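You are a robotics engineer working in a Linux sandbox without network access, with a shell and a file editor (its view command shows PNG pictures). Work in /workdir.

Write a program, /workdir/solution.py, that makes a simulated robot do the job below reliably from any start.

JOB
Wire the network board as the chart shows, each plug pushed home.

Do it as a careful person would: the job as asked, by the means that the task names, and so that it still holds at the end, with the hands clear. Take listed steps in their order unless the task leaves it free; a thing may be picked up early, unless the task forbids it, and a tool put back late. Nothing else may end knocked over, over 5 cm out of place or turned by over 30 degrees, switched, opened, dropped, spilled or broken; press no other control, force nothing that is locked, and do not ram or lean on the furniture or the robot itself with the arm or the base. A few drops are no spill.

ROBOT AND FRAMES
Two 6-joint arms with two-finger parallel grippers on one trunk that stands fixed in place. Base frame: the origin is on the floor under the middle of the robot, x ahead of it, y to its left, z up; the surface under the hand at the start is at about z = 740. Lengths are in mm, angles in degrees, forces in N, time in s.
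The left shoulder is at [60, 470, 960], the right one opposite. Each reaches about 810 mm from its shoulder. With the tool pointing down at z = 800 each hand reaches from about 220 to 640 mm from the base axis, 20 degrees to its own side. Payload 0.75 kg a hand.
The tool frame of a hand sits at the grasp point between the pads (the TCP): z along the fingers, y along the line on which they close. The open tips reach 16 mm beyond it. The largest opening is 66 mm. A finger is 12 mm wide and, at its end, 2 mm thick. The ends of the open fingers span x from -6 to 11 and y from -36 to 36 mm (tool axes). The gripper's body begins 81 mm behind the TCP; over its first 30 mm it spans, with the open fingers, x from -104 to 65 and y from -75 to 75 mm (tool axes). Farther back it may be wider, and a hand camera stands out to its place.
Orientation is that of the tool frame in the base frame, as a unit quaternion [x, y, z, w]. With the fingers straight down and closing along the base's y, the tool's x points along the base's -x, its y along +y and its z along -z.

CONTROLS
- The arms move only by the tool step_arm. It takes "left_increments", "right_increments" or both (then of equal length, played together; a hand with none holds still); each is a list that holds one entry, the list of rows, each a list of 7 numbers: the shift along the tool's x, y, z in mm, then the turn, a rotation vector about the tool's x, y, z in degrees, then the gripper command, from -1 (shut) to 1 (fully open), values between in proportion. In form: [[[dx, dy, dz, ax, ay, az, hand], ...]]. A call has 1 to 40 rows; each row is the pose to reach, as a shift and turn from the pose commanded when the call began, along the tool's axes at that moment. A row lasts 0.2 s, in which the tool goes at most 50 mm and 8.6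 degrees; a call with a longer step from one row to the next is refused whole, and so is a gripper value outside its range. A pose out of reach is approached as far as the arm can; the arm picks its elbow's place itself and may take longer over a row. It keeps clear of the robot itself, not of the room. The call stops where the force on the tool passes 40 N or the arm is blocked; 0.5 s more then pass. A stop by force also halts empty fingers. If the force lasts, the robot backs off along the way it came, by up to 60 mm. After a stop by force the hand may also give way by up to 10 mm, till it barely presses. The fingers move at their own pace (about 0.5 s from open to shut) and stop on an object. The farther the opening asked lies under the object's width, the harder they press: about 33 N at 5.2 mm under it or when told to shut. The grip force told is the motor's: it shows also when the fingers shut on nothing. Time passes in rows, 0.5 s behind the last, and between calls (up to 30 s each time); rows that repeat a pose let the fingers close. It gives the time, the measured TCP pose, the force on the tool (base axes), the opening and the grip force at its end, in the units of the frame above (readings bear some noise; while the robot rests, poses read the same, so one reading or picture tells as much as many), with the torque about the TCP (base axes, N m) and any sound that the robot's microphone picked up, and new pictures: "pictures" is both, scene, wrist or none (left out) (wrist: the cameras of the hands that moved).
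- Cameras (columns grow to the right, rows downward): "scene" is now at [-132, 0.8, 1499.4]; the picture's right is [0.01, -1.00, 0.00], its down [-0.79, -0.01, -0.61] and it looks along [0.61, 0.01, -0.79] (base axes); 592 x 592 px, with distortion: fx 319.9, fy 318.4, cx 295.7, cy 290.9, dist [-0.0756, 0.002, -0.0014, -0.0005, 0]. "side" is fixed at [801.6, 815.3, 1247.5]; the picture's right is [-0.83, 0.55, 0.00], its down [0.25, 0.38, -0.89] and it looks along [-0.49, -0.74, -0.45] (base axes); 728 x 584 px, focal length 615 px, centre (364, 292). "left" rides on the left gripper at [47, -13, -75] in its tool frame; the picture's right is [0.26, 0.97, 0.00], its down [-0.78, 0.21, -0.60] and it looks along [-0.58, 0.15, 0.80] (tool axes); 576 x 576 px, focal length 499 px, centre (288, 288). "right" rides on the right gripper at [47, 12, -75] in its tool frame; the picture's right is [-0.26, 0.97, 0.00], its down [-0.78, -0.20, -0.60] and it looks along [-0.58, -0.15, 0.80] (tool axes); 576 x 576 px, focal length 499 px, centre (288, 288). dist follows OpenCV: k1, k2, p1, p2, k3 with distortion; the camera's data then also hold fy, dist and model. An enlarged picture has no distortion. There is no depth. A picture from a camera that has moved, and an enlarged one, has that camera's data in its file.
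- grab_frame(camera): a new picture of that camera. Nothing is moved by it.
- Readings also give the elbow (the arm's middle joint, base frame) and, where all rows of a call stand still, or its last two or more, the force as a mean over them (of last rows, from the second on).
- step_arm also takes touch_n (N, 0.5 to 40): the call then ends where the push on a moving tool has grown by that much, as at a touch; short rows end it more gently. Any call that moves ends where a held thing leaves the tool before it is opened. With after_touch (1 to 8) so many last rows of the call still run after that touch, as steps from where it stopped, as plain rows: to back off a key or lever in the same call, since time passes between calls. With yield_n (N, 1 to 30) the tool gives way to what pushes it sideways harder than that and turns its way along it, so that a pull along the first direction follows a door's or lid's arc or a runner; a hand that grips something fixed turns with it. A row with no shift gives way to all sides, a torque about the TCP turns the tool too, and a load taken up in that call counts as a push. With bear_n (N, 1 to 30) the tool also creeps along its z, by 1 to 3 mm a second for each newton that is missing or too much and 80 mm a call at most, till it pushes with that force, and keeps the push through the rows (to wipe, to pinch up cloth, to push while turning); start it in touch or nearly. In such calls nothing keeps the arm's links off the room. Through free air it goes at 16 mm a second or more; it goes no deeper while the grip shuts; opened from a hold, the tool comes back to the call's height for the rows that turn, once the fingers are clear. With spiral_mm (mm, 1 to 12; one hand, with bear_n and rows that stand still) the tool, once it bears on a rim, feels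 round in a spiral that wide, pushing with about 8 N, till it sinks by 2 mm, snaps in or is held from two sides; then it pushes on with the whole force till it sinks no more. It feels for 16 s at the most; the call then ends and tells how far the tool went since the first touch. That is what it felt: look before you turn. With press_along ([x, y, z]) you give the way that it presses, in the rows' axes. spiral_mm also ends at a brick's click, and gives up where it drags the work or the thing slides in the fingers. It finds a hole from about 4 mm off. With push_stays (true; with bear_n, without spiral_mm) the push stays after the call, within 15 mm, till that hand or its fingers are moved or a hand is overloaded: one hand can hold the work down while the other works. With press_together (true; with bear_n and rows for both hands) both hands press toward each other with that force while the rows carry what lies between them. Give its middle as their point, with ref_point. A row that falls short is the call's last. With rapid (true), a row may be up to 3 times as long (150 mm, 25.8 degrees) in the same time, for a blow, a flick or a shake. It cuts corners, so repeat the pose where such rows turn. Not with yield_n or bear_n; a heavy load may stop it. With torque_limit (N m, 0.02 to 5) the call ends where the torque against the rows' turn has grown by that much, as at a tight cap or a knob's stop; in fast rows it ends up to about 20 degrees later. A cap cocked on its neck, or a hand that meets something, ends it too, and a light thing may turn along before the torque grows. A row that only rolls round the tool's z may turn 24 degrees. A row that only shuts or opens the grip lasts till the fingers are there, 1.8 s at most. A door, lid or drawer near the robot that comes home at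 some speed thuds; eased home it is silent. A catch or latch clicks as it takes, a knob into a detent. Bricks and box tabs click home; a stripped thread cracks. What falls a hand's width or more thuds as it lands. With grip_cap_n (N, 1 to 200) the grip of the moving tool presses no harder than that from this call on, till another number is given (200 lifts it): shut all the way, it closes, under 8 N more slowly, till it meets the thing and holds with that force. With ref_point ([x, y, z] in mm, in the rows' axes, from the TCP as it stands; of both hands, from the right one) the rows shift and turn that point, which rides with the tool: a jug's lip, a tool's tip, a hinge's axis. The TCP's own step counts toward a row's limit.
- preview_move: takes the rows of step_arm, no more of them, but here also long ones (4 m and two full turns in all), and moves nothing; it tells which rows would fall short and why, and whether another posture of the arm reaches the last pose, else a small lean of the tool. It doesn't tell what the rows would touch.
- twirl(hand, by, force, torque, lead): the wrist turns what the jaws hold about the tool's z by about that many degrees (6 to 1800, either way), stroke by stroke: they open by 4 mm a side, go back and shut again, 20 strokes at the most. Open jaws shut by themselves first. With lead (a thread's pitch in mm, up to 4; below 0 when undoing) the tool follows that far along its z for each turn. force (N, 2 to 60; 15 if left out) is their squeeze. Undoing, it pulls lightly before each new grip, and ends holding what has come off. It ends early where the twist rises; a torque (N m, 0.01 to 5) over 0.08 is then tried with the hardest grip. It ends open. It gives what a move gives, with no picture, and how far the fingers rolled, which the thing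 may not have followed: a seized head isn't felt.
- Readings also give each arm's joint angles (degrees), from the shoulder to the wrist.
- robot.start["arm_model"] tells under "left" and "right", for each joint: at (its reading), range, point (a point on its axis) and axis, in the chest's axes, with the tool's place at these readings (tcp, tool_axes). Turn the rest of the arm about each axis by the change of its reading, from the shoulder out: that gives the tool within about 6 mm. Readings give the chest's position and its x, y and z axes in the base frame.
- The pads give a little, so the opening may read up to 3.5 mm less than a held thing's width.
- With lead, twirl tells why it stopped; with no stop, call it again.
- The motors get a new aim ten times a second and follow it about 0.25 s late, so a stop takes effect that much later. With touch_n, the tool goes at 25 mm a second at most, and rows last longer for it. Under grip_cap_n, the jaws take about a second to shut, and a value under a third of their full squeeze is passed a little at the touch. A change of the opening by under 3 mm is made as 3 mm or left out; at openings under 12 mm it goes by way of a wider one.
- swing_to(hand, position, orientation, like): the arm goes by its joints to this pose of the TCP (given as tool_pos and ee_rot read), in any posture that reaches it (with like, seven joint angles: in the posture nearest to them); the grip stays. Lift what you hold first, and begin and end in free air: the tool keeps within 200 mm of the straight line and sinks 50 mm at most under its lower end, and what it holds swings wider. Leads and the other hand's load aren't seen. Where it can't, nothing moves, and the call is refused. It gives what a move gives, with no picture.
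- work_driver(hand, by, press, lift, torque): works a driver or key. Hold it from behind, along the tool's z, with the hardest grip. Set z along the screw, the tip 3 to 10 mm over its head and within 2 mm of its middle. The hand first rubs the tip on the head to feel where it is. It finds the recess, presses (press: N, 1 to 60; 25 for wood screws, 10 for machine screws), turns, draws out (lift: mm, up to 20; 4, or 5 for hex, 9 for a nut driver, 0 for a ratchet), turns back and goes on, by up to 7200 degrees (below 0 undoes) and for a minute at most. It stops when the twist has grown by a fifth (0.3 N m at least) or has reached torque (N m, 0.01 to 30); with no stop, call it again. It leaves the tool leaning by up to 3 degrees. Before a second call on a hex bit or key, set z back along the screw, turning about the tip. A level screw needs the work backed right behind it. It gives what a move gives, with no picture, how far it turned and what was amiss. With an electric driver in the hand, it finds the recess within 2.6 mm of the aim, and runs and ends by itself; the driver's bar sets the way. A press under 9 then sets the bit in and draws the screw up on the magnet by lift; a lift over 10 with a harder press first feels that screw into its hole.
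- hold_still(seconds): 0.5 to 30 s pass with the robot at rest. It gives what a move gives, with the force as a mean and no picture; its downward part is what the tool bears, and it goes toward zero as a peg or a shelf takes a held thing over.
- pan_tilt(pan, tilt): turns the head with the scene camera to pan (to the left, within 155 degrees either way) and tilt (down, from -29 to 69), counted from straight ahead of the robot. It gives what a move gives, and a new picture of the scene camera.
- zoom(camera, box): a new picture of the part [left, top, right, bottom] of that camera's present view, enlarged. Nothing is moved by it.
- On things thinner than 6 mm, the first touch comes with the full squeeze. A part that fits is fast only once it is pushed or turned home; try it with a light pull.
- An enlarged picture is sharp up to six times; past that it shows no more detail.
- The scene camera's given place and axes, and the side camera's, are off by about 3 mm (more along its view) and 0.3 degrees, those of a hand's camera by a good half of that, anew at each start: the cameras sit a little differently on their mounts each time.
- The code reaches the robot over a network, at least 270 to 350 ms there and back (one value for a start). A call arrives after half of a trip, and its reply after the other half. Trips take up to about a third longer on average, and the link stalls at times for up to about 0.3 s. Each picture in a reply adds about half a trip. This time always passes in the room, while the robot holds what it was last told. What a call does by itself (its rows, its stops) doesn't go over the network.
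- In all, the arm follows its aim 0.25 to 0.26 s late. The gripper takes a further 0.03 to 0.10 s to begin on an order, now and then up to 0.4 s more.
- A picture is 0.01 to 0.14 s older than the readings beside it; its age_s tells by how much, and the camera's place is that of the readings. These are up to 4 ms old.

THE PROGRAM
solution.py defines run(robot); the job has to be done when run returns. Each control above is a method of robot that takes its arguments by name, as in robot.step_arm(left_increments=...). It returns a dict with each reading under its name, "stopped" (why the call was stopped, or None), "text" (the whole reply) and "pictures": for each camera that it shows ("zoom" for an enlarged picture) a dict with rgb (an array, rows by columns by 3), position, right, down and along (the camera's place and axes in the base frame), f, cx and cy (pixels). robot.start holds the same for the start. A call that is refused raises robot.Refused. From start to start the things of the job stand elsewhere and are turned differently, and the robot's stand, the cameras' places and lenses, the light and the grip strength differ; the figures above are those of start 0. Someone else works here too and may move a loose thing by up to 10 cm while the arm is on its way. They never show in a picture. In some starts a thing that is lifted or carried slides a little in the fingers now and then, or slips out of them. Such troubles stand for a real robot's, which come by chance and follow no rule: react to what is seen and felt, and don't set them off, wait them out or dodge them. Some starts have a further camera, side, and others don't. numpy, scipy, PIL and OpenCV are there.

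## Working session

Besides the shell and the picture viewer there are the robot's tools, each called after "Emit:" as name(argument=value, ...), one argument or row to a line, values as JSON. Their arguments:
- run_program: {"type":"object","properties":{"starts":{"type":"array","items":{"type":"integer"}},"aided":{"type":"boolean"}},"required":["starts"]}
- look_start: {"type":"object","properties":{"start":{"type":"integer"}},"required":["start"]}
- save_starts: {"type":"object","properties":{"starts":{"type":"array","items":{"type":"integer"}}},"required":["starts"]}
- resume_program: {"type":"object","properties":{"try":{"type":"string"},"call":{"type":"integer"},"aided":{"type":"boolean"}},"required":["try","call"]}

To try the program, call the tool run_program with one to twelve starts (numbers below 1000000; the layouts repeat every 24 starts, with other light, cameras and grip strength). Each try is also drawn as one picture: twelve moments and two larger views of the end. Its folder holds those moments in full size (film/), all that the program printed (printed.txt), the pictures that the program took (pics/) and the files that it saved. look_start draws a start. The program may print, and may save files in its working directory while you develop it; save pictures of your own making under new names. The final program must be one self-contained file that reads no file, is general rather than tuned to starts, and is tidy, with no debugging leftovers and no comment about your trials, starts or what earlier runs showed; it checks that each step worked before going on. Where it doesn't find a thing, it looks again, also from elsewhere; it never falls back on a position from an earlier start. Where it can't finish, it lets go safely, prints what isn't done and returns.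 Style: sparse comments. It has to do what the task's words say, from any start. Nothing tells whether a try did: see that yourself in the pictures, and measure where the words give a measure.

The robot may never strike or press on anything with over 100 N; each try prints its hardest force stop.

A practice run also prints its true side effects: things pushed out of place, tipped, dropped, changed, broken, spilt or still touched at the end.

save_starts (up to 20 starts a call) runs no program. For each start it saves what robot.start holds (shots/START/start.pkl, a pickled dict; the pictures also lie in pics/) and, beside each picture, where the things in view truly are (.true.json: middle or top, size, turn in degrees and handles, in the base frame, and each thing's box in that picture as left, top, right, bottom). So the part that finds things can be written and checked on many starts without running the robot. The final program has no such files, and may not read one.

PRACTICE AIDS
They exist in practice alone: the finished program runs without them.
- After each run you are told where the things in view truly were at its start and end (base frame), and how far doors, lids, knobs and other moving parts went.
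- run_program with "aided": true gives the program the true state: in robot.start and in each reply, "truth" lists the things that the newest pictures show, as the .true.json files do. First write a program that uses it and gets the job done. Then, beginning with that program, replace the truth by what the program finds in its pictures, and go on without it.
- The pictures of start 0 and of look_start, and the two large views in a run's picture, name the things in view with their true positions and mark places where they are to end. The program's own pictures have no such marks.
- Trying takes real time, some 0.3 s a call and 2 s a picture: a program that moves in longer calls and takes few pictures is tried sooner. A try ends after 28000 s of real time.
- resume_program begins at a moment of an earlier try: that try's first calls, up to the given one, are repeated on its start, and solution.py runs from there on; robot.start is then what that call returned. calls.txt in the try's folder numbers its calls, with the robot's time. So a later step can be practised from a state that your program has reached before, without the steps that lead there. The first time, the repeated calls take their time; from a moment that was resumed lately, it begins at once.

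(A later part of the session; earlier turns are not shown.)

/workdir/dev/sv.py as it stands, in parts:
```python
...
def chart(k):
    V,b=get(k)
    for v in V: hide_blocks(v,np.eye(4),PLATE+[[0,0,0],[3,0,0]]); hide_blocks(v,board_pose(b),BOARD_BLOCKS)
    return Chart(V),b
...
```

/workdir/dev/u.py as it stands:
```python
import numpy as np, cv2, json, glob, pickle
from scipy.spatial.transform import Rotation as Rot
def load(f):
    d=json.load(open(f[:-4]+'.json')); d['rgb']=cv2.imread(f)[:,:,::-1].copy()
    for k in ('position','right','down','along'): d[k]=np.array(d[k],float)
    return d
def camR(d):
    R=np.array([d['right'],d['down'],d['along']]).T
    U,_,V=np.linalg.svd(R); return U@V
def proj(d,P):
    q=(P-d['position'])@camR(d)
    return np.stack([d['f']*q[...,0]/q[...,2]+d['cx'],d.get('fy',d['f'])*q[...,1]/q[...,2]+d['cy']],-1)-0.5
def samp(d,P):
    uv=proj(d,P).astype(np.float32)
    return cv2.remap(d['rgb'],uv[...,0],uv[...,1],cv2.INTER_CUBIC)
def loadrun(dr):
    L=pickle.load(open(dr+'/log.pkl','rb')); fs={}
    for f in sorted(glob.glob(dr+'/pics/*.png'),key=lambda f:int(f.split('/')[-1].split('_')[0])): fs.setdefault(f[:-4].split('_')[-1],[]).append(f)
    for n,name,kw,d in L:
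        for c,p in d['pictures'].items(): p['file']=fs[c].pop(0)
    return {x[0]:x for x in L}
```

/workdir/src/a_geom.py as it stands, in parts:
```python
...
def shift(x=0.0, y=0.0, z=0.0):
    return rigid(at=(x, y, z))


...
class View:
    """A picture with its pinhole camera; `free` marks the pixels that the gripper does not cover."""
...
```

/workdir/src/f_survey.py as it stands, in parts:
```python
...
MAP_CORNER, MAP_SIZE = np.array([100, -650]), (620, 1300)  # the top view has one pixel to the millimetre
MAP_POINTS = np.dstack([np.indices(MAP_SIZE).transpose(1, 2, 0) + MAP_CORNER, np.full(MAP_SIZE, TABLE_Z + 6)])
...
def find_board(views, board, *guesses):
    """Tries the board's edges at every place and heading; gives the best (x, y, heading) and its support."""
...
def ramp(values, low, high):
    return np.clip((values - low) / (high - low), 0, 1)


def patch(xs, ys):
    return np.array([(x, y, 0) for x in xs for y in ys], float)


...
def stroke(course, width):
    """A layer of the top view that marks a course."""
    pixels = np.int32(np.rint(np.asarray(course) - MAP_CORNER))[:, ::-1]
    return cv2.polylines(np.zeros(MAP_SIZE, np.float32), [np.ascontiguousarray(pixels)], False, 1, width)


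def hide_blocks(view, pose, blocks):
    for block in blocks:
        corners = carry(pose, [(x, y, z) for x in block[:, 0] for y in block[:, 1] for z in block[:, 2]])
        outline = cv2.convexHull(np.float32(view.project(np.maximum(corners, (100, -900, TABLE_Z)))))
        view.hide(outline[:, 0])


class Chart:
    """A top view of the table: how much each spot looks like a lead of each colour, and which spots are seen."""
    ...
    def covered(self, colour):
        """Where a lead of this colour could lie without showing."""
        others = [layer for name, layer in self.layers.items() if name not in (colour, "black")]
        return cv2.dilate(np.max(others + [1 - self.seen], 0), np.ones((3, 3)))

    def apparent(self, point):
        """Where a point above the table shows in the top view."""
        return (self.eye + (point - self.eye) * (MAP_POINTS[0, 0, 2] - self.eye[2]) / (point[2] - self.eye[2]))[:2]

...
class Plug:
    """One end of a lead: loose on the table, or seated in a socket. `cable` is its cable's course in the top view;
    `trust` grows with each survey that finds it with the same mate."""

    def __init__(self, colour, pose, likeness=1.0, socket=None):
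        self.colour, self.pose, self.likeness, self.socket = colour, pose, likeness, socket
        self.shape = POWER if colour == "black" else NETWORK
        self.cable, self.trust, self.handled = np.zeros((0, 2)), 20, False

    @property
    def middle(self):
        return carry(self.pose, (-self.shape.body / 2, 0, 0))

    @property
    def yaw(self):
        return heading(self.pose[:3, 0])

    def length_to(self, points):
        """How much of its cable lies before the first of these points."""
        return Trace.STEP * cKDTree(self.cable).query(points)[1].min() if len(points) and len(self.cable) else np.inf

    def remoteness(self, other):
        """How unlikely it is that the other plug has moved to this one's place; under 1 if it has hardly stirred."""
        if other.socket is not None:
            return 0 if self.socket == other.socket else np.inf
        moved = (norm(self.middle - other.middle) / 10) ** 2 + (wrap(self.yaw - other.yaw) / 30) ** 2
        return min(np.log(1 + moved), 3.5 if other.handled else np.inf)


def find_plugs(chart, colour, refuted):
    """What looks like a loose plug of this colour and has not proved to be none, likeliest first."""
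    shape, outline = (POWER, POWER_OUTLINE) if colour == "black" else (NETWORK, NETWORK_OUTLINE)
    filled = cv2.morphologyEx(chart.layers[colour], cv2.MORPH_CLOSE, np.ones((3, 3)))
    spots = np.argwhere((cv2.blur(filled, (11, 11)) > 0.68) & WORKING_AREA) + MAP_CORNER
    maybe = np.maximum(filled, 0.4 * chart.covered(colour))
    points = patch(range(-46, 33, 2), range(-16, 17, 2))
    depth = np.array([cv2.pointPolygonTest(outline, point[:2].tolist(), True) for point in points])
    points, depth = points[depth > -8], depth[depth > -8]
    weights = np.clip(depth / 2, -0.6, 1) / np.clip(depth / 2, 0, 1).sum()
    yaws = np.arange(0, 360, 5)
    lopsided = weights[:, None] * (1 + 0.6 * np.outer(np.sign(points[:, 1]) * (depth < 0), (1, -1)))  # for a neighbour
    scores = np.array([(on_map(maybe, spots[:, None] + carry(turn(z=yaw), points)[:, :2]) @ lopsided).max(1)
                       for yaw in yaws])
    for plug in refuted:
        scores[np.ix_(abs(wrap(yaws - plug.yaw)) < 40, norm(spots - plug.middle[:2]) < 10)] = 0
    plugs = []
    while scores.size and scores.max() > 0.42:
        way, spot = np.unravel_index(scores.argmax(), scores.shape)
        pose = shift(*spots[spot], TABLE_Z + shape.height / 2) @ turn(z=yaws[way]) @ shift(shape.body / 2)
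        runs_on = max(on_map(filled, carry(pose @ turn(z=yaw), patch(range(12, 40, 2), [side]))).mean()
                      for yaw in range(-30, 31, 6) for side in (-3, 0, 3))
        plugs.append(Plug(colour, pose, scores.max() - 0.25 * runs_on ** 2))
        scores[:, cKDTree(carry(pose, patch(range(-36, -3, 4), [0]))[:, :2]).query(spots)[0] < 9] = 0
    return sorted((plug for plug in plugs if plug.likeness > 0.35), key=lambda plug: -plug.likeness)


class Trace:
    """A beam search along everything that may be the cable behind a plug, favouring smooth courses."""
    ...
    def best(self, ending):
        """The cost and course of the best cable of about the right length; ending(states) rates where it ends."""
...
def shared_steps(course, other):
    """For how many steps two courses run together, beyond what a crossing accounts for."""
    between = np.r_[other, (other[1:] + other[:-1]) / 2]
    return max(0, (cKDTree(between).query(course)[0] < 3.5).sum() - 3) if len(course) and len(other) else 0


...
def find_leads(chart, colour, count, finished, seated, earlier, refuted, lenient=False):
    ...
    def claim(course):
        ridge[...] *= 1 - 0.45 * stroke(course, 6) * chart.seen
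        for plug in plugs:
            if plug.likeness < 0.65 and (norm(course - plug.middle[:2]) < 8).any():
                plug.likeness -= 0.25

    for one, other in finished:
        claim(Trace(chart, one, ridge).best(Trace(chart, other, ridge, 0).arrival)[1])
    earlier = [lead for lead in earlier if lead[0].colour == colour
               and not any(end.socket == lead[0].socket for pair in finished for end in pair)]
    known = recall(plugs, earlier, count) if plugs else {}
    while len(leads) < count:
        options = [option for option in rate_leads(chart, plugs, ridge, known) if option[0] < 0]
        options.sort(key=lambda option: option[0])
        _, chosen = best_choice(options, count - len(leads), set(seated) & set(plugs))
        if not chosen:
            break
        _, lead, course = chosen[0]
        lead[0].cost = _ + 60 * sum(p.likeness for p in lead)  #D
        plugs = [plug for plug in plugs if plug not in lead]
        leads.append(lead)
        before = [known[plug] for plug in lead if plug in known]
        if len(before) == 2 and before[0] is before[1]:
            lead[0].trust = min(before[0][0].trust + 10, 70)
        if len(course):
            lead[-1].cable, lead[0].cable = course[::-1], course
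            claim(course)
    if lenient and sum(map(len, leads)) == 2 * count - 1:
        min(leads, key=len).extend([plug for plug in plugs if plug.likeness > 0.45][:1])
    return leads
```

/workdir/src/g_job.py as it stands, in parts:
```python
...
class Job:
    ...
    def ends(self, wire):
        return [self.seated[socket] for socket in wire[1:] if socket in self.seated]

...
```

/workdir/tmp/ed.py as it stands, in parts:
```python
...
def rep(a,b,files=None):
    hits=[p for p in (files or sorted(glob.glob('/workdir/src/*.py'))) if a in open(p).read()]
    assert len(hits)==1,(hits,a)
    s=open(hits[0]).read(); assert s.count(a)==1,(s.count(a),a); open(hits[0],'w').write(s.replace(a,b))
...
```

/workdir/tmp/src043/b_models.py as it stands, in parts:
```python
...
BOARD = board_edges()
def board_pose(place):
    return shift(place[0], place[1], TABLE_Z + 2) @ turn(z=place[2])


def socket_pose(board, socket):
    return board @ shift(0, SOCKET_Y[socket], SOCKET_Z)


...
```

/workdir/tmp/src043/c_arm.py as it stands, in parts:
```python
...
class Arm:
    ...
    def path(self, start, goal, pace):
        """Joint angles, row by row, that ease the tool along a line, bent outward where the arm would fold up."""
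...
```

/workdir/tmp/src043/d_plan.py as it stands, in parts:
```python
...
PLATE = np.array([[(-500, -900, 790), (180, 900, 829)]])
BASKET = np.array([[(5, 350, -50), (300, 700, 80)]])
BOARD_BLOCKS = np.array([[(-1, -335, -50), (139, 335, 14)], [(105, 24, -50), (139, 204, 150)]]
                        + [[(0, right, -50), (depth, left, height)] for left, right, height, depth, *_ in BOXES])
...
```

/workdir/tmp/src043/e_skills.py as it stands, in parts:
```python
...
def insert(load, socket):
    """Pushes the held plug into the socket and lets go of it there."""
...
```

```bash
cd /workdir
(nohup python tmp/rp.py $(ls runs | grep -E "^03[45]_") > tmp/rp31.txt 2>&1 &)
cat > tmp/ev.py <<'EOF'
"""end-state charts of all runs -> tmp/ends.pkl"""
import sys,os,json; sys.path.insert(0,'dev')
from lib import *
out={}
for R in sorted(r for r in os.listdir('runs') if r[:4] in sys.argv[1:]):
    D='runs/%s/pics/'%R
    fs=sorted((int(f.split('_')[0]),f) for f in os.listdir(D) if f.endswith('.png')); groups=[]
    for n,f in fs:
        if n and 'scene' in f: groups.append([])
        elif 'zoom' in f: groups[-1].append(f)
    def ld(f):
        d=json.load(open(D+f[:-3]+'json')); d['rgb']=cv2.imread(D+f)[:,:,::-1]; return View(d)
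    V=[ld(f) for f in groups[-1]]; place,s=find_board(V,BOARD); b=board_pose(place)
    for v in V:
        for pose,blocks in ((shift(5),PLATE),(b,BOARD_BLOCKS),(b@shift(25),BASKET)): hide_blocks(v,pose,blocks)
    C=Chart(V); pickle.dump((C.__dict__,b),open('tmp/ends/%s.pkl'%R,'wb')); print(R,place,s,flush=True)
EOF
mkdir -p tmp/ends && timeout 550 python tmp/ev.py 034_ 035_ 036_ 043_ | tail -50
```

```text
034_start218 [480.    27.86   2.53] 0.5510718789407314
034_start221 [528.33  49.02  -1.43] 0.5032175032175032
034_start222 [490.65 -23.63   1.85] 0.525
034_start224 [513.65  46.21  -4.38] 0.5012531328320802
034_start225 [506.81  47.97   4.  ] 0.5344180225281602
034_start229 [497.63 -49.32  -5.58] 0.5703225806451613
034_start230 [533.94  17.42  -0.56] 0.4767277856135402
034_start232 [510.22  -6.85  -4.89] 0.5436766623207301
034_start235 [509.96 -21.02  -5.72] 0.5651041666666666
034_start236 [514.17  37.66   2.9 ] 0.4774774774774775
034_start237 [489.73 -84.75  -1.2 ] 0.5439698492462312
034_start239 [512.13 -35.76   0.9 ] 0.5376344086021505
035_start240 [492.5   47.39  -0.59] 0.44038929440389296
035_start241 [519.68  66.02  -1.37] 0.5414091470951793
035_start243 [502.65  56.76   3.02] 0.4170673076923077
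035_start244 [514.3  -12.51  -1.84] 0.5390728476821192
035_start247 [489.88 -55.72   0.56] 0.5057471264367817
035_start250 [508.52  57.16  -4.27] 0.36318407960199006
035_start251 [514.11 -60.03   1.65] 0.51213282247765
035_start252 [453.5  -43.87  -5.36] 0.5144356955380578
035_start255 [517.79 -39.92  -2.09] 0.5269382391590013
035_start257 [515.22  -3.05  -3.68] 0.5817694369973191
035_start258 [534.05  22.84   1.56] 0.41815680880330125
035_start262 [577.21  71.58  -0.07] 0.3757062146892655
036_start266 [507.48  68.52  -1.35] 0.5493300852618758
036_start269 [530.19  47.37  -1.33] 0.5304232804232805
036_start270 [487.62 -23.29   1.48] 0.5598958333333334
036_start272 [505.93  42.59  -4.27] 0.5113636363636364
036_start273 [507.45  48.79   4.58] 0.5495049504950495
036_start277 [503.78 -48.76  -5.2 ] 0.5187096774193548
036_start278 [525.15 -20.4    7.82] 0.4645776566757493
036_start280 [507.95  -3.11  -5.24] 0.474034620505992
036_start283 [516.98 -18.55  -5.95] 0.4912043301759134
036_start284 [504.61  44.99   3.29] 0.5364321608040201
036_start285 [480.22 -80.89  -1.56] 0.5310945273631841
036_start287 [514.31 -31.72   1.26] 0.512751677852349
043_start264 [500.36  46.93  -0.26] 0.5289052890528906
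043_start265 [514.43  57.7   -1.36] 0.5551378446115288
043_start267 [517.71  54.3    2.25] 0.39125
043_start268 [530.32 -18.2   -2.24] 0.4892703862660944
043_start271 [507.98 -71.99   0.03] 0.47381546134663344
043_start274 [503.9   54.74  -4.67] 0.5240443896424167
043_start275 [506.66 -58.53   1.15] 0.5478589420654912
043_start276 [461.84 -38.98  -4.87] 0.4351851851851852
043_start279 [518.42 -41.11  -2.01] 0.45871559633027525
043_start281 [521.47  -0.24  -3.45] 0.5367965367965368
043_start282 [513.28  29.09   0.39] 0.5211267605633803
043_start286 [560.95  69.86  -1.96] 0.5062240663900415
```

```bash
cd /workdir && cat > tmp/ev2.py <<'EOF'
import sys,os,json; sys.path.insert(0,'dev')
from lib import *
from itertools import combinations
def pairings(items):
    if not items: yield []
    for i in range(1,len(items)):
        for rest in pairings(items[1:i]+items[i+1:]): yield [(items[0],items[i])]+rest
ims=[]
for f in sorted(os.listdir('tmp/ends')):
    if sys.argv[1:] and f[-7:-4] not in sys.argv[1:]: continue
    d,b=pickle.load(open('tmp/ends/'+f,'rb')); chart=Chart.__new__(Chart); chart.__dict__=d; colour='black'
    out_of_sight = ndimage.distance_transform_edt(1 - chart.seen) * np.where(MAP_POINTS[..., 0] < 300, 1, 4)
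    unseen = (0.88 - 0.25 * chart.seen) * chart.covered(colour) * ramp(out_of_sight, 200, 30)
    ridge = np.float32(np.maximum(ramp(cv2.GaussianBlur(chart.layers[colour], (0, 0), 1.5), 0, 0.85), unseen))
    ends={s:Plug('black',socket_pose(b,s),socket=s) for s in (0,3,6,7,8,10)}
    for plug in ends.values(): ridge -= 4 * stroke([chart.apparent(plug.middle)] * 2, 26)
    T={s:Trace(chart,p,ridge) for s,p in ends.items()}
    P={}
    for a,c in combinations(ends,2): P[a,c]=min(T[a].best(T[c].arrival),T[c].best(T[a].arrival),key=lambda r:r[0])
    res=sorted((sum(min(P[p][0],66) for p in ps)+2*sum(shared_steps(P[p][1],P[q][1]) for p,q in combinations(ps,2)),ps) for ps in pairings(list(ends)))
    want=[(0,6),(3,7),(8,10)]; cw=[c for c,ps in res if ps==want][0]; ca,pa=[(c,ps) for c,ps in res if ps!=want][0]
    print(f[:-4],'margin %5.0f'%(ca-cw),'chart %.0f'%cw,[int(P[p][0]) for p in want],'alt %.0f'%ca,pa,[int(P[p][0]) for p in pa],flush=True)
    im=np.ascontiguousarray(np.uint8(np.clip(chart.colours[:,:,::-1]*190,0,255)))
    for p,col in zip(res[0][1],((0,0,255),(255,0,255),(255,255,0))):
        for q in P[p][1]: cv2.circle(im,tuple(int(v) for v in (q-MAP_CORNER)[::-1]),1,col,-1)
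    y0=int(b[1,3])+650; x0=int(b[0,3])-100
    im=np.ascontiguousarray(im[max(0,x0-290):max(0,x0-290)+350,y0-290:y0+330][::-1,::-1]); cv2.putText(im,f[-7:-4]+' %d'%(ca-cw),(5,340),0,.7,(0,0,255),2); cv2.imwrite('tmp/ends_%s.jpg'%f[-7:-4],im)
EOF
time python tmp/ev2.py; cat tmp/rp31.txt
```

```text
034_start218 margin    22 chart 100 [37, 30, 32] alt 122 [(0, 3), (6, 7), (8, 10)] [33, 56, 32]
034_start221 margin    25 chart 102 [38, 27, 36] alt 127 [(0, 8), (3, 7), (6, 10)] [43, 27, 46]
034_start222 margin    30 chart 87 [27, 27, 31] alt 117 [(0, 3), (6, 7), (8, 10)] [31, 53, 31]
034_start224 margin    21 chart 103 [36, 39, 26] alt 124 [(0, 7), (3, 6), (8, 10)] [45, 51, 26]
034_start225 margin    13 chart 80 [31, 25, 23] alt 94 [(0, 3), (6, 7), (8, 10)] [26, 44, 23]
034_start229 margin    10 chart 106 [38, 31, 36] alt 116 [(0, 3), (6, 7), (8, 10)] [39, 40, 36]
034_start230 margin   -12 chart 132 [44, 31, 31] alt 120 [(0, 7), (3, 8), (6, 10)] [46, 23, 41]
034_start232 margin    12 chart 90 [31, 28, 30] alt 102 [(0, 3), (6, 7), (8, 10)] [29, 42, 30]
034_start235 margin   -15 chart 138 [38, 42, 56] alt 122 [(0, 7), (3, 6), (8, 10)] [32, 33, 56]
034_start236 margin    21 chart 107 [41, 32, 32] alt 128 [(0, 3), (6, 7), (8, 10)] [35, 55, 32]
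034_start237 margin     8 chart 108 [28, 33, 25] alt 116 [(0, 3), (6, 7), (8, 10)] [38, 51, 25]
034_start239 margin    23 chart 102 [34, 33, 33] alt 125 [(0, 3), (6, 7), (8, 10)] [32, 58, 33]
035_start240 margin    18 chart 97 [37, 27, 31] alt 116 [(0, 3), (6, 7), (8, 10)] [35, 48, 31]
035_start241 margin     5 chart 90 [27, 30, 32] alt 95 [(0, 6), (3, 8), (7, 10)] [27, 40, 26]
035_start243 margin    -5 chart 114 [46, 34, 33] alt 109 [(0, 7), (3, 6), (8, 10)] [41, 33, 33]
035_start244 margin    14 chart 89 [35, 29, 23] alt 103 [(0, 3), (6, 7), (8, 10)] [29, 49, 23]
035_start247 margin    23 chart 92 [33, 27, 30] alt 115 [(0, 3), (6, 7), (8, 10)] [25, 58, 30]
035_start250 margin    17 chart 99 [34, 32, 32] alt 115 [(0, 6), (3, 8), (7, 10)] [34, 42, 38]
035_start251 margin    25 chart 99 [32, 31, 36] alt 124 [(0, 3), (6, 7), (8, 10)] [36, 51, 36]
035_start252 margin   -25 chart 188 [42, 49, 66] alt 163 [(0, 7), (3, 8), (6, 10)] [48, 62, 52]
035_start255 margin    14 chart 86 [30, 26, 29] alt 100 [(0, 3), (6, 7), (8, 10)] [24, 46, 29]
035_start257 margin    15 chart 97 [33, 29, 33] alt 111 [(0, 3), (6, 7), (8, 10)] [28, 49, 33]
035_start258 margin     1 chart 128 [34, 41, 52] alt 129 [(0, 6), (3, 10), (7, 8)] [34, 44, 49]
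035_start262 margin     9 chart 130 [46, 42, 40] alt 139 [(0, 7), (3, 6), (8, 10)] [49, 46, 40]
036_start266 margin    18 chart 110 [43, 30, 35] alt 128 [(0, 3), (6, 7), (8, 10)] [40, 52, 35]
036_start269 margin    25 chart 95 [39, 26, 28] alt 120 [(0, 3), (6, 7), (8, 10)] [36, 54, 28]
036_start270 margin    21 chart 107 [37, 33, 36] alt 128 [(0, 3), (6, 7), (8, 10)] [32, 59, 36]
036_start272 margin    14 chart 95 [35, 30, 28] alt 109 [(0, 3), (6, 7), (8, 10)] [28, 51, 28]
036_start273 margin    17 chart 77 [30, 26, 19] alt 94 [(0, 3), (6, 7), (8, 10)] [26, 49, 19]
036_start277 margin    13 chart 106 [39, 30, 36] alt 119 [(0, 3), (6, 7), (8, 10)] [37, 45, 36]
036_start278 margin    -0 chart 123 [41, 32, 47] alt 123 [(0, 6), (3, 10), (7, 8)] [41, 46, 35]
036_start280 margin    23 chart 89 [25, 32, 31] alt 111 [(0, 3), (6, 7), (8, 10)] [26, 53, 31]
036_start283 margin   -19 chart 133 [42, 37, 34] alt 114 [(0, 7), (3, 6), (8, 10)] [48, 30, 34]
036_start284 margin    18 chart 94 [35, 28, 30] alt 112 [(0, 3), (6, 7), (8, 10)] [31, 50, 30]
036_start285 margin    42 chart 112 [38, 37, 29] alt 153 [(0, 7), (3, 6), (8, 10)] [44, 48, 29]
036_start287 margin    17 chart 103 [35, 32, 34] alt 120 [(0, 3), (6, 7), (8, 10)] [28, 56, 34]
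043_start264 margin    16 chart 92 [34, 27, 30] alt 108 [(0, 3), (6, 7), (8, 10)] [28, 48, 30]
043_start265 margin    15 chart 94 [30, 32, 31] alt 109 [(0, 3), (6, 7), (8, 10)] [25, 52, 31]
043_start267 margin     1 chart 118 [41, 40, 35] alt 119 [(0, 7), (3, 6), (8, 10)] [36, 37, 35]
043_start268 margin     8 chart 131 [47, 47, 36] alt 138 [(0, 3), (6, 7), (8, 10)] [38, 64, 36]
043_start271 margin    16 chart 113 [41, 30, 40] alt 129 [(0, 8), (3, 7), (6, 10)] [45, 30, 46]
043_start274 margin    -1 chart 115 [27, 36, 31] alt 114 [(0, 7), (3, 6), (8, 10)] [41, 35, 31]
043_start275 margin   -14 chart 125 [48, 32, 34] alt 111 [(0, 3), (6, 7), (8, 10)] [39, 36, 34]
043_start276 margin     3 chart 147 [46, 44, 42] alt 151 [(0, 3), (6, 7), (8, 10)] [48, 48, 42]
043_start279 margin    11 chart 123 [39, 41, 41] alt 133 [(0, 6), (3, 10), (7, 8)] [39, 41, 45]
043_start281 margin    15 chart 83 [29, 25, 28] alt 98 [(0, 3), (6, 7), (8, 10)] [24, 44, 28]
043_start282 margin   -30 chart 143 [29, 56, 39] alt 113 [(0, 6), (3, 8), (7, 10)] [29, 45, 38]
043_start286 margin    20 chart 104 [37, 34, 32] alt 124 [(0, 3), (6, 7), (8, 10)] [35, 57, 32]
218 407 DIFF c-4 t70 313,-150 354,-151 | c13 t70 #10 439,-489 | c15 t20 264,-170 
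      was bla c-4 313,-150,90 354,-151,90 | bla c14 #10 439,-489,-59 | bla c28 265,-170,80 223,-164,85
218 474 DIFF c-3 t70 314,-151 355,-152 | c16 t70 #10 441,-491 | c15 t20 264,-170 
      was bla c-3 314,-151,90 355,-152,90 | bla c16 #10 441,-491,-59 | bla c27 265,-169,80 223,-164,85
218 661 DIFF c-2 t70 314,-151 355,-155 | c18 t70 #10 438,-489 | c38 t20 263,-171 106,-410 
      was bla c-2 314,-151,90 355,-155,95 | bla c18 #10 438,-489,-59 | bla c24 265,-170,80 224,-162,85
218 1293 DIFF c27 t70 #10 448,-484 | c30 t20 #6 
      was bla c27 #10 448,-484,-69 | bla c29 #6 216,-153,160
224 1129 DIFF c10 t70 #10 436,-478 | c19 t20 #6 
      was bla c11 #10 436,-478,25 | bla c19 #6 228,-115,150
229 887 DIFF c17 t70 #10 441,-490 | c30 t20 #6 
      was bla c24 #10 441,-490,-40 | bla c37 #6 218,-148,115
232 887 DIFF c12 t70 #10 445,-483 | c21 t20 #6 
      was bla c12 #10 445,-483,-45 | bla c25 #6 220,-101,110
235 553 DIFF c1 t70 250,-157 290,-161 | c0 t35 324,-145 360,-165 | c21 t70 #10 458,-495 
      was bla c2 250,-157,85 290,-161,85 | bla c19 #10 360,-165,85 | bla c48 324,-145,90 458,-495,-35
235 649 DIFF c1 t70 250,-157 290,-161 | c0 t45 324,-146 360,-166 | c21 t70 #10 457,-495 
      was bla c2 250,-157,85 290,-161,85 | bla c14 324,-146,90 457,-495,-35 | bla c12 #10 360,-166,85
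235 699 DIFF c0 t70 250,-157 290,-162 | c0 t55 324,-145 361,-162 | c23 t70 #10 459,-496 
      was bla c0 250,-157,85 290,-162,85 | bla c13 324,-145,90 459,-496,-35 | bla c14 #10 361,-162,85
235 755 DIFF c19 t35 #7 235,-138 | c29 t70 #10 458,-495 | c5 t65 324,-146 361,-162 
      was bla c28 #7 235,-138,115 | bla c14 324,-146,90 458,-495,-35 | bla c18 #10 361,-162,85
235 805 DIFF c16 t45 #7 284,153 | c0 t70 324,-146 361,-163 | c20 t70 #10 458,-495 
      was bla c16 #7 284,153,95 | bla c13 324,-146,90 458,-495,-35 | bla c16 #10 361,-163,85
235 860 DIFF c25 t70 #10 458,-495 | c4 t70 323,-144 360,-166 
      was bla c12 323,-144,90 458,-495,-35 | bla c12 #10 360,-166,85
235 927 DIFF c93 t20 #10 326,-143 
      was bla c23 #10 321,-211,75 | bla c52 #6 326,-143,90
235 968 DIFF c58 t30 #10 324,-142 | c66 t20 #6 369,-118 
      was bla c58 #6 324,-142,90 | bla c66 #10 369,-118,110
235 1140 DIFF c43 t20 #10 304,74 
      was bla c50 #10 316,87,-145
235 1149 DIFF c45 t20 #10 304,74 
      was bla c33 #10 323,92,40
237 851 DIFF c7 t70 #10 444,-483 | c19 t20 #6 
      was bla c8 #10 444,-483,-50 | bla c23 #6 193,-140,135
240 962 DIFF c39 t70 #10 456,-468 | c29 t20 #6 
      was bla c40 #10 456,-468,-75 | bla c33 #6 220,-100,150
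241 1036 DIFF c58 t30 #6 309,183 | c25 t20 #10 
      was bla c31 #10 309,183,70 | bla c28 #6
241 1049 DIFF c58 t40 #6 309,183 | c25 t20 #10 
      was bla c23 #10 309,183,70 | bla c27 #6 227,-93,180
241 1090 DIFF c26 t20 #10 264,78 | c33 t50 #6 313,173 
      was bla c21 #6 264,78,105 | bla c28 #10 313,173,65
247 920 DIFF c12 t70 #10 427,-503 | c12 t20 266,-94 | c21 t20 #3 
      was bla c18 #10 427,-503,-45 | bla c27 270,-96,100 229,-93,100 | bla c22 #3
247 945 DIFF c16 t70 #10 428,-504 | c22 t20 #3 | c12 t20 267,-97 
      was bla c19 #10 428,-504,-45 | bla c20 228,-93,100 269,-94,100 | bla c27 #3
247 1106 DIFF c13 t70 #10 427,-503 | c20 t20 #6 
      was bla c18 #10 427,-503,-45 | bla c30 #6 226,-93,95
252 119 DIFF c7 t50 #10 442,-495 | c0 t50 310,-197 262,-197 | c19 t20 236,-129 
      was bla c11 #10 442,-495,-24 | bla c16 228,-115,119 195,-138,119 | bla c30 310,-197,90 264,-193,95
252 895 DIFF c16 t70 #10 441,-494 | c23 t20 #6 
      was bla c20 #10 441,-494,-30 | bla c27 #6 184,-118,115
252 961 DIFF c17 t70 #10 441,-495 | c58 t30 #6 328,-119 
      was bla c17 #10 441,-495,-30 | bla c30 #6
252 974 DIFF c17 t70 #10 441,-495 | c58 t40 #6 328,-119 
      was bla c23 #10 441,-495,-30 | bla c30 #6
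252 1029 DIFF c17 t70 #10 441,-495 | c58 t70 #6 322,-115 
      was bla c17 #10 441,-495,-30 | bla c30 #6
252 1034 DIFF c17 t70 #10 441,-494 | c58 t70 #6 322,-115 
      was bla c18 #10 441,-494,-30 | bla c30 #6
255 1005 DIFF c13 t70 #10 464,-489 | c19 t20 #6 
      was bla c13 #10 464,-489,-35 | bla c19 #6 222,-190,145
258 1217 DIFF c14 t65 #10 398,-313 | c29 t20 #6 
      was bla c14 #10 398,-313,-75 | bla c42 #6 222,-92,160
real	0m41.811s
user	0m40.735s
sys	0m1.032s
```

```bash
cd /workdir; python tmp/rp.py -v 035_start241 | tail -16; grep -E "=====|SETBACK|survey|rest at|draw to" runs/035_start241/log.txt | awk -F'[[ ]' '$2>=860' | cut -c1-220; ls runs/035_start241 | grep sv | tr '\n' ' '
```

```text
241 440  c-7 t70 362,-152 322,-151 | c5 t70 #10 444,-489 | c2 t70 273,-104 234,-107 
241 530  c-7 t70 322,-150 361,-150 | c5 t70 #10 445,-489 | c0 t70 273,-104 234,-107 
241 637  c-7 t70 322,-151 361,-151 | c4 t70 #10 445,-489 | c0 t70 273,-104 234,-107 
241 728  c-6 t70 323,-151 363,-151 | c6 t70 #10 445,-489 | c1 t70 274,-104 234,-107 
241 788  c4 t70 #10 449,-493 | c0 t70 272,-104 233,-108 | c13 t35 #7 288,-114 
241 843  c5 t70 #10 449,-493 | c11 t45 #7 320,169 | c1 t70 270,-105 233,-108 
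241 892  c5 t70 #10 443,-489 | c8 t70 269,-104 235,-120 
241 952  c5 t70 #10 443,-489 | c66 t20 #6 459,-495 
241 1036 DIFF c58 t30 #6 309,183 | c25 t20 #10 
      was bla c31 #10 309,183,70 | bla c28 #6
241 1049 DIFF c58 t40 #6 309,183 | c25 t20 #10 
      was bla c23 #10 309,183,70 | bla c27 #6 227,-93,180
241 1090 DIFF c26 t20 #10 264,78 | c33 t50 #6 313,173 
      was bla c21 #6 264,78,105 | bla c28 #10 313,173,65
241 1145  c23 t30 #10 356,193 
241 1210  c21 t35 #10 327,-156 
[892 1870s] survey [1, 2, 3, 4, 5, 7, 9, 10, 11] [] bla c6 #10 443,-489,-10 | bla c16 269,-104,100 235,-120,90
[892 1870s] ===== 6 plug in right 211.0 0 [267. -92. 100.] [6, 0, 'right', 30, 0]
[952 1987s] survey [1, 2, 3, 4, 5, 6, 7, 9, 10, 11] [] bla c5 #10 443,-489,-10 | bla c66 #6 459,-495,-14
[952 1987s] ===== 0 tow -7.75 0 [ 470. -498.  -15.] ['right', 40, 0, 0, 'left']
[952 1987s] rest at [308. 195. 747.  75.   0.   0.]
[1002 2078s] SETBACK the lead has caught on something 
[1036 2113s] survey [1, 2, 3, 4, 5, 6, 7, 9, 10, 11] [] bla c31 #10 309,183,70 | bla c28 #6
[1036 2113s] ===== 0 look -5 0 None None
[1049 2164s] survey [1, 2, 3, 4, 5, 6, 7, 9, 10, 11] [] bla c23 #10 309,183,70 | bla c27 #6 227,-93,180
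[1049 2164s] ===== 0 drag -14.0 0 [215. -93. 180.] ['left']
[1049 2164s] rest at [272.   60.  747.   84.2   0.    0. ]
[1090 2230s] survey [1, 2, 3, 4, 5, 6, 7, 9, 10, 11] [] bla c21 #6 264,78,105 | bla c28 #10 313,173,65
[1090 2230s] ===== 0 plug in left -7.5 0 [261.  89. 105.] [0, 6, 'left', 30, 8]
[1145 2348s] survey [0, 1, 2, 3, 4, 5, 6, 7, 9, 10, 11] [] bla c32 #10 356,193,59
[1145 2348s] ===== 8 pull 256.13 0 [362. 203.  60.] ['left', 30, 0, 'right']
[1145 2348s] rest at [ 320. -180.  747.  -75.    0.    0.]
[1210 2443s] survey [0, 1, 2, 3, 4, 5, 6, 7, 9, 10, 11] [] bla c29 #10 327,-156,-69
[1210 2443s] ===== 8 plug in right 250.0 0 [ 331. -167.  -70.] [8, 10, 'right', 30, 0]
[1268 2557s] survey [0, 1, 2, 3, 4, 5, 6, 7, 8, 9, 10, 11] [] 
sv0017.jpg sv0059.jpg sv0109.jpg sv0205.jpg sv0298.jpg sv0345.jpg sv0440.jpg sv0530.jpg sv0637.jpg sv0728.jpg sv0788.jpg sv0843.jpg sv0892.jpg sv0952.jpg sv1036.jpg sv1049.jpg sv1090.jpg sv1145.jpg sv1210.jpg sv1268.jpg 
```

```bash
cd /workdir && python - <<'EOF'
import cv2,numpy as np
ims=[cv2.imread('runs/035_start241/sv%04d.jpg'%n) for n in (892,952,1036,1049)]
print(ims[0].shape)
ims=[cv2.resize(i,None,fx=.75,fy=.75,interpolation=cv2.INTER_AREA) for i in ims]
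cv2.imwrite('tmp/m.png',np.vstack([np.hstack(ims[:2]),np.hstack(ims[2:])]))
EOF
```

```text
(450, 1040, 3)
```

View /workdir/tmp/m.png

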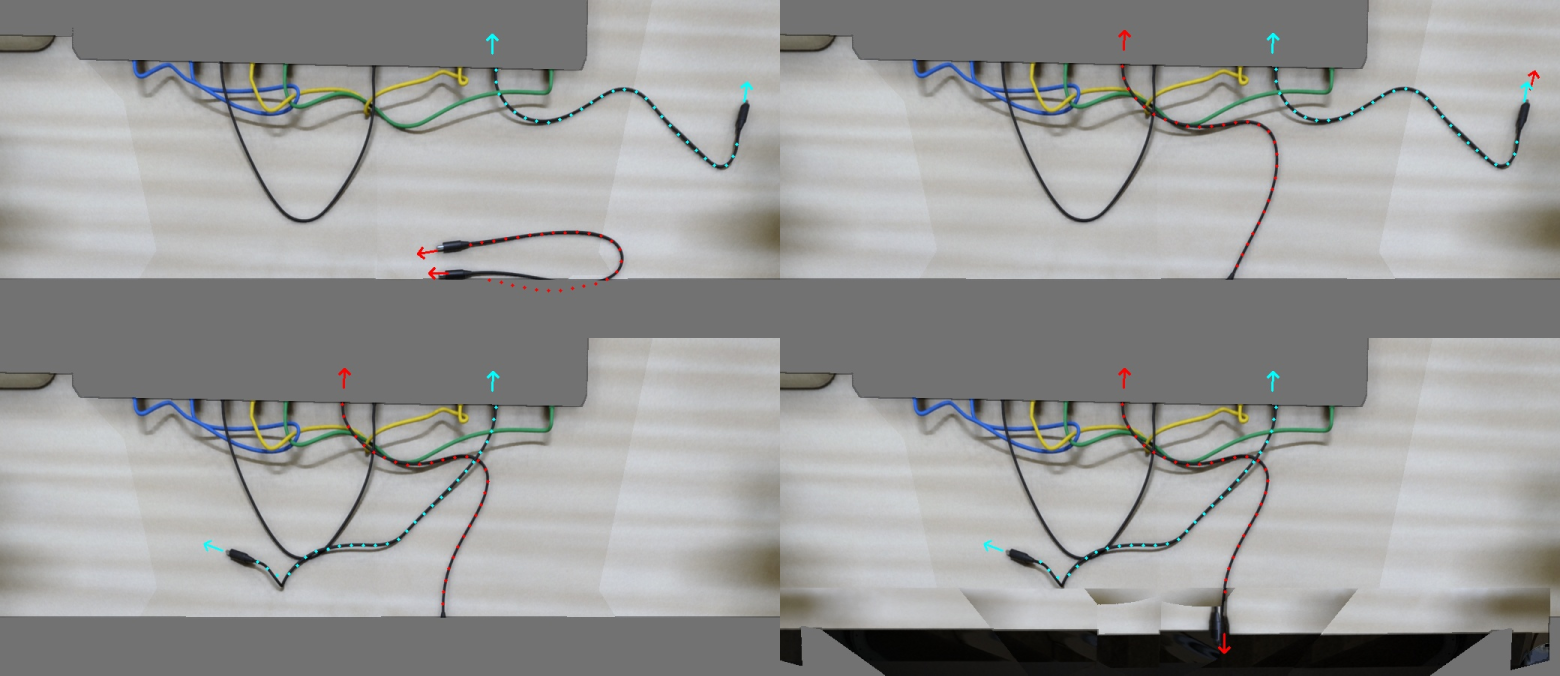

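```bash
cd /workdir && cat > tmp/p32.py <<'EOF'
from ed import *
rep("patch(range(-36, -3, 4), [0]))[:, :2]).query(spots)[0] < 9] = 0","patch(range(-36, 9, 4), [0]))[:, :2]).query(spots)[0] < 9] = 0")
rep("np.zeros((0, 2)), 20, False","np.zeros((0, 2)), 0, False")
rep('''    `trust` grows with each survey that finds it with the same mate."""''','''    `trust` grows with each survey that finds it with the same mate, and is nil while that mate is a guess."""''')
rep('''    earlier = [lead for lead in earlier if lead[0].colour == colour
''','''    earlier = [lead if lead[0].trust else lead[:1] for lead in earlier if lead[0].colour == colour
''')
rep('''            lead[0].trust = min(before[0][0].trust + 10, 70)
''','''            lead[0].trust = min(before[0][0].trust + 10, 70)
        elif len(lead) == 2 and len(course):
            lead[0].trust = 20
''')
EOF
PYTHONPATH=tmp python tmp/p32.py
(nohup python tmp/rp.py $(ls runs | grep -E "^03[45]_") > tmp/rp32.txt 2>&1 &)
(nohup python tmp/rq.py $(ls runs | grep -E "^0(36|43)_") > tmp/rq32.txt 2>&1 &)
cat src/c_arm.py
```

```text
# ---------------------------------------------------------------- the arms

JOINTS = [0, 1, 3, 4, 5, 6]
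WRIST = shift(z=-200)
PLAY = np.array([0.28, 0.5, 0.3, 0.1, 0.1, 0.08])  # degrees by which friction makes each joint trail
GIVE = np.array([0.78, 0.25, 0.215, 1.1, 0.5, 1.0])  # degrees per newton metre
STRAIGHT = 12  # a wrist bent by fewer degrees may leave this zone turned either way
OFFSET_SPREAD = np.array([1.2, 0.8, 0.9, 3.5, 1.8, 2.5])


class Setback(Exception):
    """A step did not work; it may be tried again."""


class Snag(Setback):
    """A lead that is being carried has caught on something."""


class Missing(Setback):
    """A closer look shows no plug where one was expected."""


def aim(yaw, pitch):
    """The hand pointing down, then leaning forward by pitch toward the heading yaw."""
    return turn(z=yaw) @ turn(y=180 - pitch)


class Arm:
    """One arm. Poses are where the hand truly is: the readings corrected by the rig's joint offsets."""

    def __init__(self, rig, side):
        self.rig, self.side = rig, side
        self.outward = 1 if side == "left" else -1
        self.slot = slice(0, 6) if side == "left" else slice(6, 12)
        model = rig.now["arm_model"][side]
        self.chest = rigid(np.array(rig.now["chest axes"]).T, rig.now["chest position"])
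        self.zero, self.limits, self.points, self.axes = (
            np.array(model[key], float)[JOINTS] for key in ("at", "range", "point", "axis"))
        self.tip = rigid(Rotation.from_matrix(np.array(model["tool_axes"]).T).as_matrix(), model["tcp"])
        self.shoulder = carry(self.chest, self.points[0])
        self.command, self.lead, self.grip = self.reading, np.zeros(6), 1.0
        self.load = self.taken_at = self.left_at = None
        self.mount = inverse(self.reading) @ View(rig.now["pictures"][side]).pose

    def read(self, name):
        return np.array(self.rig.now[f"{self.side}_{name}"], float)

    @property
    def reading(self):
        return rigid(Rotation.from_quat(self.read("ee_rot")).as_matrix(), self.read("tool_pos"))

    @property
    def holding(self):
        return self.grip == -1 and 0.1 < self.read("opening") < 21

    @property
    def other(self):
        return self.rig.right if self.side == "left" else self.rig.left

    @property
    def offsets(self):
        return self.rig.state[self.slot]

    @property
    def joints(self):
        return self.solve(self.reading, self.read("joint angles")[JOINTS]) + self.offsets

    @property
    def pose(self):
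        return self.chain(self.joints)[0]

    def chain(self, joints):
        """The tool's pose, and each joint's axis and a point on it."""
        pose, axes, points = self.chest, [], []
        for axis, point, angle in zip(self.axes, self.points, joints - self.zero):
            axes.append(pose[:3, :3] @ axis)
            points.append(carry(pose, point))
            spin = cv2.Rodrigues(axis * np.radians(angle))[0]
            pose = pose @ rigid(spin, point - spin @ point)
        return pose @ self.tip, np.array(axes), np.array(points)

    def radial(self, pose):
        """The level line from the shoulder to the wrist."""
        return ((pose @ WRIST)[:3, 3] - self.shoulder) * (1, 1, 0)

    def spare(self, pose):
        """About how much farther the arm could reach."""
        return 590 - norm((pose @ WRIST)[..., :3, 3] - self.shoulder)

    def solve(self, pose, joints):
        """The joint angles nearest to the given ones that reach the pose, as far as it can be reached."""
        joints = np.array(joints, float)
        for _ in range(25):
            now, axes, points = self.chain(joints)
            wrist = (now @ WRIST)[:3, 3]
            miss = np.r_[(pose @ WRIST)[:3, 3] - wrist, 5 * untwist(pose @ inverse(now))[3:]]
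            if norm(miss) < 0.05:
                break
            slope = np.vstack([np.radians(np.cross(axes, wrist - points)).T, 5 * axes.T])
            step = np.linalg.solve(slope.T @ slope + 0.01 * np.eye(6), slope.T @ miss).reshape(2, 3)
            joints += (step / np.maximum(1, norm(step) / 40)[:, None]).ravel()
            joints[2] = np.clip(joints[2], 20, 175)
        return joints

    def posture(self, pose):
        """The joint angles for a pose, with the wrist turned the easier way; None if out of reach."""
        joints = self.solve(pose, (30, 10, 110, 0, 50, 30))
        ways = [wrap(joints), wrap(joints * (1, 1, 1, 1, -1, 1) + (0, 0, 0, 180, 0, 180))]
        ways = [way for way in ways if (way > self.limits[:, 0] + 6).all() and (way < self.limits[:, 1] - 6).all()]
        if not ways or joints[1] < -30 or norm(untwist(inverse(pose) @ self.chain(joints)[0])) > 1:
            return None
        return min(ways, key=lambda way: abs(way[3]) + 0.3 * abs(way[5]))

    def path(self, start, goal, pace):
        """Joint angles, row by row, that ease the tool along a line, bent outward where the arm would fold up."""
        ends = [self.chain(joints)[0] for joints in (start, goal)]
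        here, there = (pose[:3, 3] for pose in ends)
        least = min(330, *(norm(self.radial(pose)) for pose in ends))
        count = int(np.ceil(1.6 * max(norm(there - here) / pace, norm(goal - start) / 8, 0.1)))
        rows = []
        for share in (1 - np.cos(np.linspace(0, np.pi, count + 1)[1:])) / 2:
            joints = start + share * (goal - start)
            for _ in range(4):
                pose, axes, points = self.chain(joints)
                slope = np.radians(np.cross(axes, pose[:3, 3] - points))[:3]
                miss = here + share * (there - here) - pose[:3, 3]
                radial = self.radial(shift(*miss) @ pose)
                miss += unit(radial) * max(0, least - norm(radial))
                joints[:3] += np.linalg.solve(slope @ slope.T + 0.3 * np.eye(3), slope @ miss)
            rows.append(joints)
        return rows

    def send(self, commands, look=False, rest=0, **options):
        """Plays commanded poses, then rests for so many rows; gives the hand camera's view if asked."""
        self.rig.play({self: commands + ([self.command] + commands)[-1:] * rest}, look, **options)
        return self.view(self.rig.now["pictures"][self.side]) if look else None

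    def swing(self, joints):
        """A short move by the joints; tells whether the robot found a way."""
        pose = self.chain(joints - self.offsets)[0]
        try:
            self.rig.call("swing_to", hand=self.side, position=pose[:3, 3].tolist(),
                          orientation=Rotation.from_matrix(pose[:3, :3]).as_quat().tolist(),
                          like=np.insert(joints - self.offsets, 2, 0).tolist())
        except Setback:
            return False
        self.command = pose
        self.rig.check()
        return True

    def follow(self, path, afresh=False, **options):
        """Moves along joint angles, leading each joint by its play in the way that it is going."""
        last = self.joints
        bias = self.solve(self.command, last - self.offsets) + self.offsets - last - self.lead
        commands = []
        for row, joints in enumerate(path):
            self.lead, last = np.clip(self.lead + 5 * (joints - last), -PLAY, PLAY), joints
            kept = 1 - (row + 1) / len(path) if afresh else 1
            commands.append(self.chain(joints - self.offsets + self.lead + kept * bias)[0])
        return self.send(commands, **options)

    def haul(self, path, **options):
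        """Follows a long path; if a lead may hang on the hand, it goes piece by piece and stops when held back.
        After each snag it pulls a little harder, as long as the board stays in its place."""
        first, strain = 0, -10
        for row, joints in enumerate(path[:-1] if self.holding or self.left_at is not None else []):
            if norm((self.chain(joints)[0] - self.pose)[:3, 3]) > (26 if strain < -5 else 10):
                self.follow(path[first:row + 1], afresh=True)
                first = row + 1
                force, lag = self.read("force"), norm((self.command - self.reading)[:2, 3])
                pull, weight = (24, 6.5) if self.holding else (21, 7.5)
                strain = max(norm(force) + 1.2 * lag - pull, 3 * (-force[2] - weight))
                if strain > 2 * self.rig.snags:
                    log('snag', (self.command - self.reading)[:3, 3], self.read('force'), self.pose[:3, 3])  #D
                    self.rig.snags = min(self.rig.snags + 1, 3)
                    self.follow(path[row::-1][:5], afresh=True)
                    raise Snag("the lead has caught on something")
        return self.follow(path[first:], afresh=True, **options)

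    def glide(self, pose, pace=8.0, **options):
        """A short move that keeps the arm's posture."""
        start = self.joints
        return self.follow(self.path(start, self.solve(pose, start), pace), **options)

    def travel(self, *poses, **options):
        """A long move through free air, by way of these poses; it swings across the straight wrist."""
        path = [self.joints]
        for pose in poses:
            goal = self.posture(pose)
            if goal is None:
                raise Setback(f"the {self.side} arm cannot reach {pose[:3, 3].round()}")
            path += self.path(path[-1], goal, 14 if self.holding else 40)
        rows, across = [], []
        for last, joints in zip(path, path[1:]):
            (across if abs(last[4]) < STRAIGHT else rows).append(joints)
            if across and (abs(joints[4]) >= STRAIGHT or joints is path[-1]):
                self.haul(rows)
                rows, across = [] if self.swing(joints) else across, []
        return self.haul(rows, **options)

    def draw(self, pose, **options):
        """A short move that stops if a lead holds the hand back."""
        start = self.joints
        return self.haul(self.path(start, self.solve(pose, start), 14), **options)

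    def rise(self, height):
        self.draw(shift(z=height) @ self.pose)

        if self.holding:
            self.left_at = self.pose
        self.load = None
        self.grip = float(np.clip(opening / 33 - 1, -1, 1))

    def jaws(self, opening, rest=3, **options):
        self.set_grip(opening)
        return self.send([], rest=rest, **options)

    def view(self, picture):
        view, pose = View(picture), self.pose
        view.pose = pose @ self.mount
        hide_fingers(view, pose, self.read("opening"))
        return view

    def find_mount(self):
        """Finds from the fingers' outline where the camera sits on the hand."""
        view = View(self.rig.now["pictures"][self.side])
        view.pose, edges = np.eye(4), finger_edges(self.read("opening"))
        field, in_camera = gradients(view, 2), inverse(self.mount)
        rough = search(view, field, edges, in_camera, [0], range(-6, 7, 2), 40)
        start = np.r_[carry(in_camera, FINGER[1]) - carry(rough, FINGER[1]), 0, 0, 0]
        fit = Fit([view], lambda *_: edges, lambda x: inverse(twist(x)) @ in_camera,
                  [1.6] * 3 + [0.17] * 3, start, (12, 8, 6, 4, 3, 2))
        if fit.support() > 0.7:
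            self.mount = inverse(fit.pose)
        return fit.support() > 0.7


class Rig:
    """The robot, with a Kalman filter over both arms' joint offsets and the board's place and heading."""

    def __init__(self, robot):
        self.robot, self.now, self.filled = robot, robot.start, []
        self.snaps = self.pops = self.snags = 0
        self.state = np.zeros(15)
        self.cover = np.diag(np.r_[OFFSET_SPREAD, OFFSET_SPREAD, 6, 6, 0.5] ** 2)
        self.arms = self.left, self.right = Arm(self, "left"), Arm(self, "right")

    def call(self, control, **arguments):
        try:
            reply = getattr(self.robot, control)(**arguments)
        except self.robot.Refused as refusal:
            raise Setback(f"{control} was refused: {refusal}") from refusal
        if "left_tool_pos" in reply:
            self.now = reply
        heard = " ".join(line for line in reply["text"].splitlines() if line.startswith("heard"))
        self.snaps += "snap" in heard
        self.pops += "pop" in heard
        return reply

    def play(self, commands, look=False, **options):
        """Plays the commanded poses of one arm or both, split into as many rows and calls as the robot asks."""
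        rows = [[arm.command for arm in commands]]
        for poses in zip(*commands.values()):
            moves = [(last, untwist(inverse(last) @ pose)) for last, pose in zip(rows[-1], poses)]
            count = 1 + int(max(max(norm(step[:3]) / 45, norm(step[3:]) / 8) for _, step in moves))
            rows += [[last @ twist(step * (k + 1) / count) for last, step in moves] for k in range(count)]
        for first in range(1, len(rows), 40):
            batch = dict(zip(commands, zip(*rows[first:first + 40])))
            for arm, poses in batch.items():
                options[f"{arm.side}_increments"] = [[[*untwist(inverse(arm.command) @ pose).tolist(), arm.grip]
                                                      for pose in poses]]
            self.call("step_arm", pictures="wrist" if look and first + 40 >= len(rows) else "none", **options)
            for arm, poses in batch.items():
                arm.command = poses[-1]
            self.check()

    def check(self):
        """After a stop, both arms are commanded to where they stand."""
        if self.now["stopped"] or "out of reach" in self.now["text"]:
            for arm in self.arms:
                arm.command = arm.reading
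            raise Setback(self.now["stopped"] or "a pose was out of reach")

    @property
    def board(self):
        return board_pose(self.state[12:])

    @property
    def edges(self):
        """The board's edges, less the sockets that plugs cover."""
        return BOARD.only(~np.isin(BOARD.part, self.filled))

    def sight_board(self, arm, view, reach=0):
        """Fits the board in a hand's picture, searching within reach (pixels), and learns from a sound fit."""
        readings, edges = arm.joints - arm.offsets, self.edges

        def in_camera(change):
            state = self.state + change[:15]
            hand = arm.chain(readings + state[arm.slot])[0] @ twist(change[15:])
            return inverse(hand @ arm.mount) @ board_pose(state[12:])

        expected = in_camera(np.zeros(21))
        slope = np.stack([untwist(in_camera(0.01 * e) @ inverse(expected)) / 0.01 for e in np.eye(21)], 1)
        drift = np.r_[np.zeros(12), 0.2, 0.2, 0.03, 0.3, 0.3, 0.3, 0.2, 0.2, 0.2]
        drift[arm.slot] = 0.06 * OFFSET_SPREAD
        cover = np.pad(self.cover, (0, 6)) + np.diag(drift ** 2)
        root = np.linalg.cholesky(slope @ cover @ slope.T)
        starts = [expected]
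        if reach:
            field, doubt = gradients(view, 2), np.linspace(-reach, reach, 11)
            rough = search(view, field, edges, expected, 0.1 * doubt, 0.18 * doubt[1::2], reach)
            starts.append(search(view, field, edges, rough, (-1, 0, 1), (-4, 0, 4), 14))
        fit = max((Fit([view], lambda *_: edges, lambda x: view.pose @ twist(root @ x) @ expected, np.ones(6),
                       np.linalg.solve(root, untwist(rough @ inverse(expected))), (10, 8, 6, 4, 3, 2), noise=1.5)
                   for rough in starts), key=Fit.support)
        if fit.support() > 0.45:
            gain = np.linalg.solve(root, slope @ cover).T
            self.state = self.state + (gain @ fit.x)[:15]
            self.cover = (cover - gain @ (np.eye(6) - np.linalg.inv(fit.certainty + np.eye(6))) @ gain.T)[:15, :15]
            fit.pose = arm.pose @ arm.mount @ inverse(view.pose) @ fit.pose
        return fit
```

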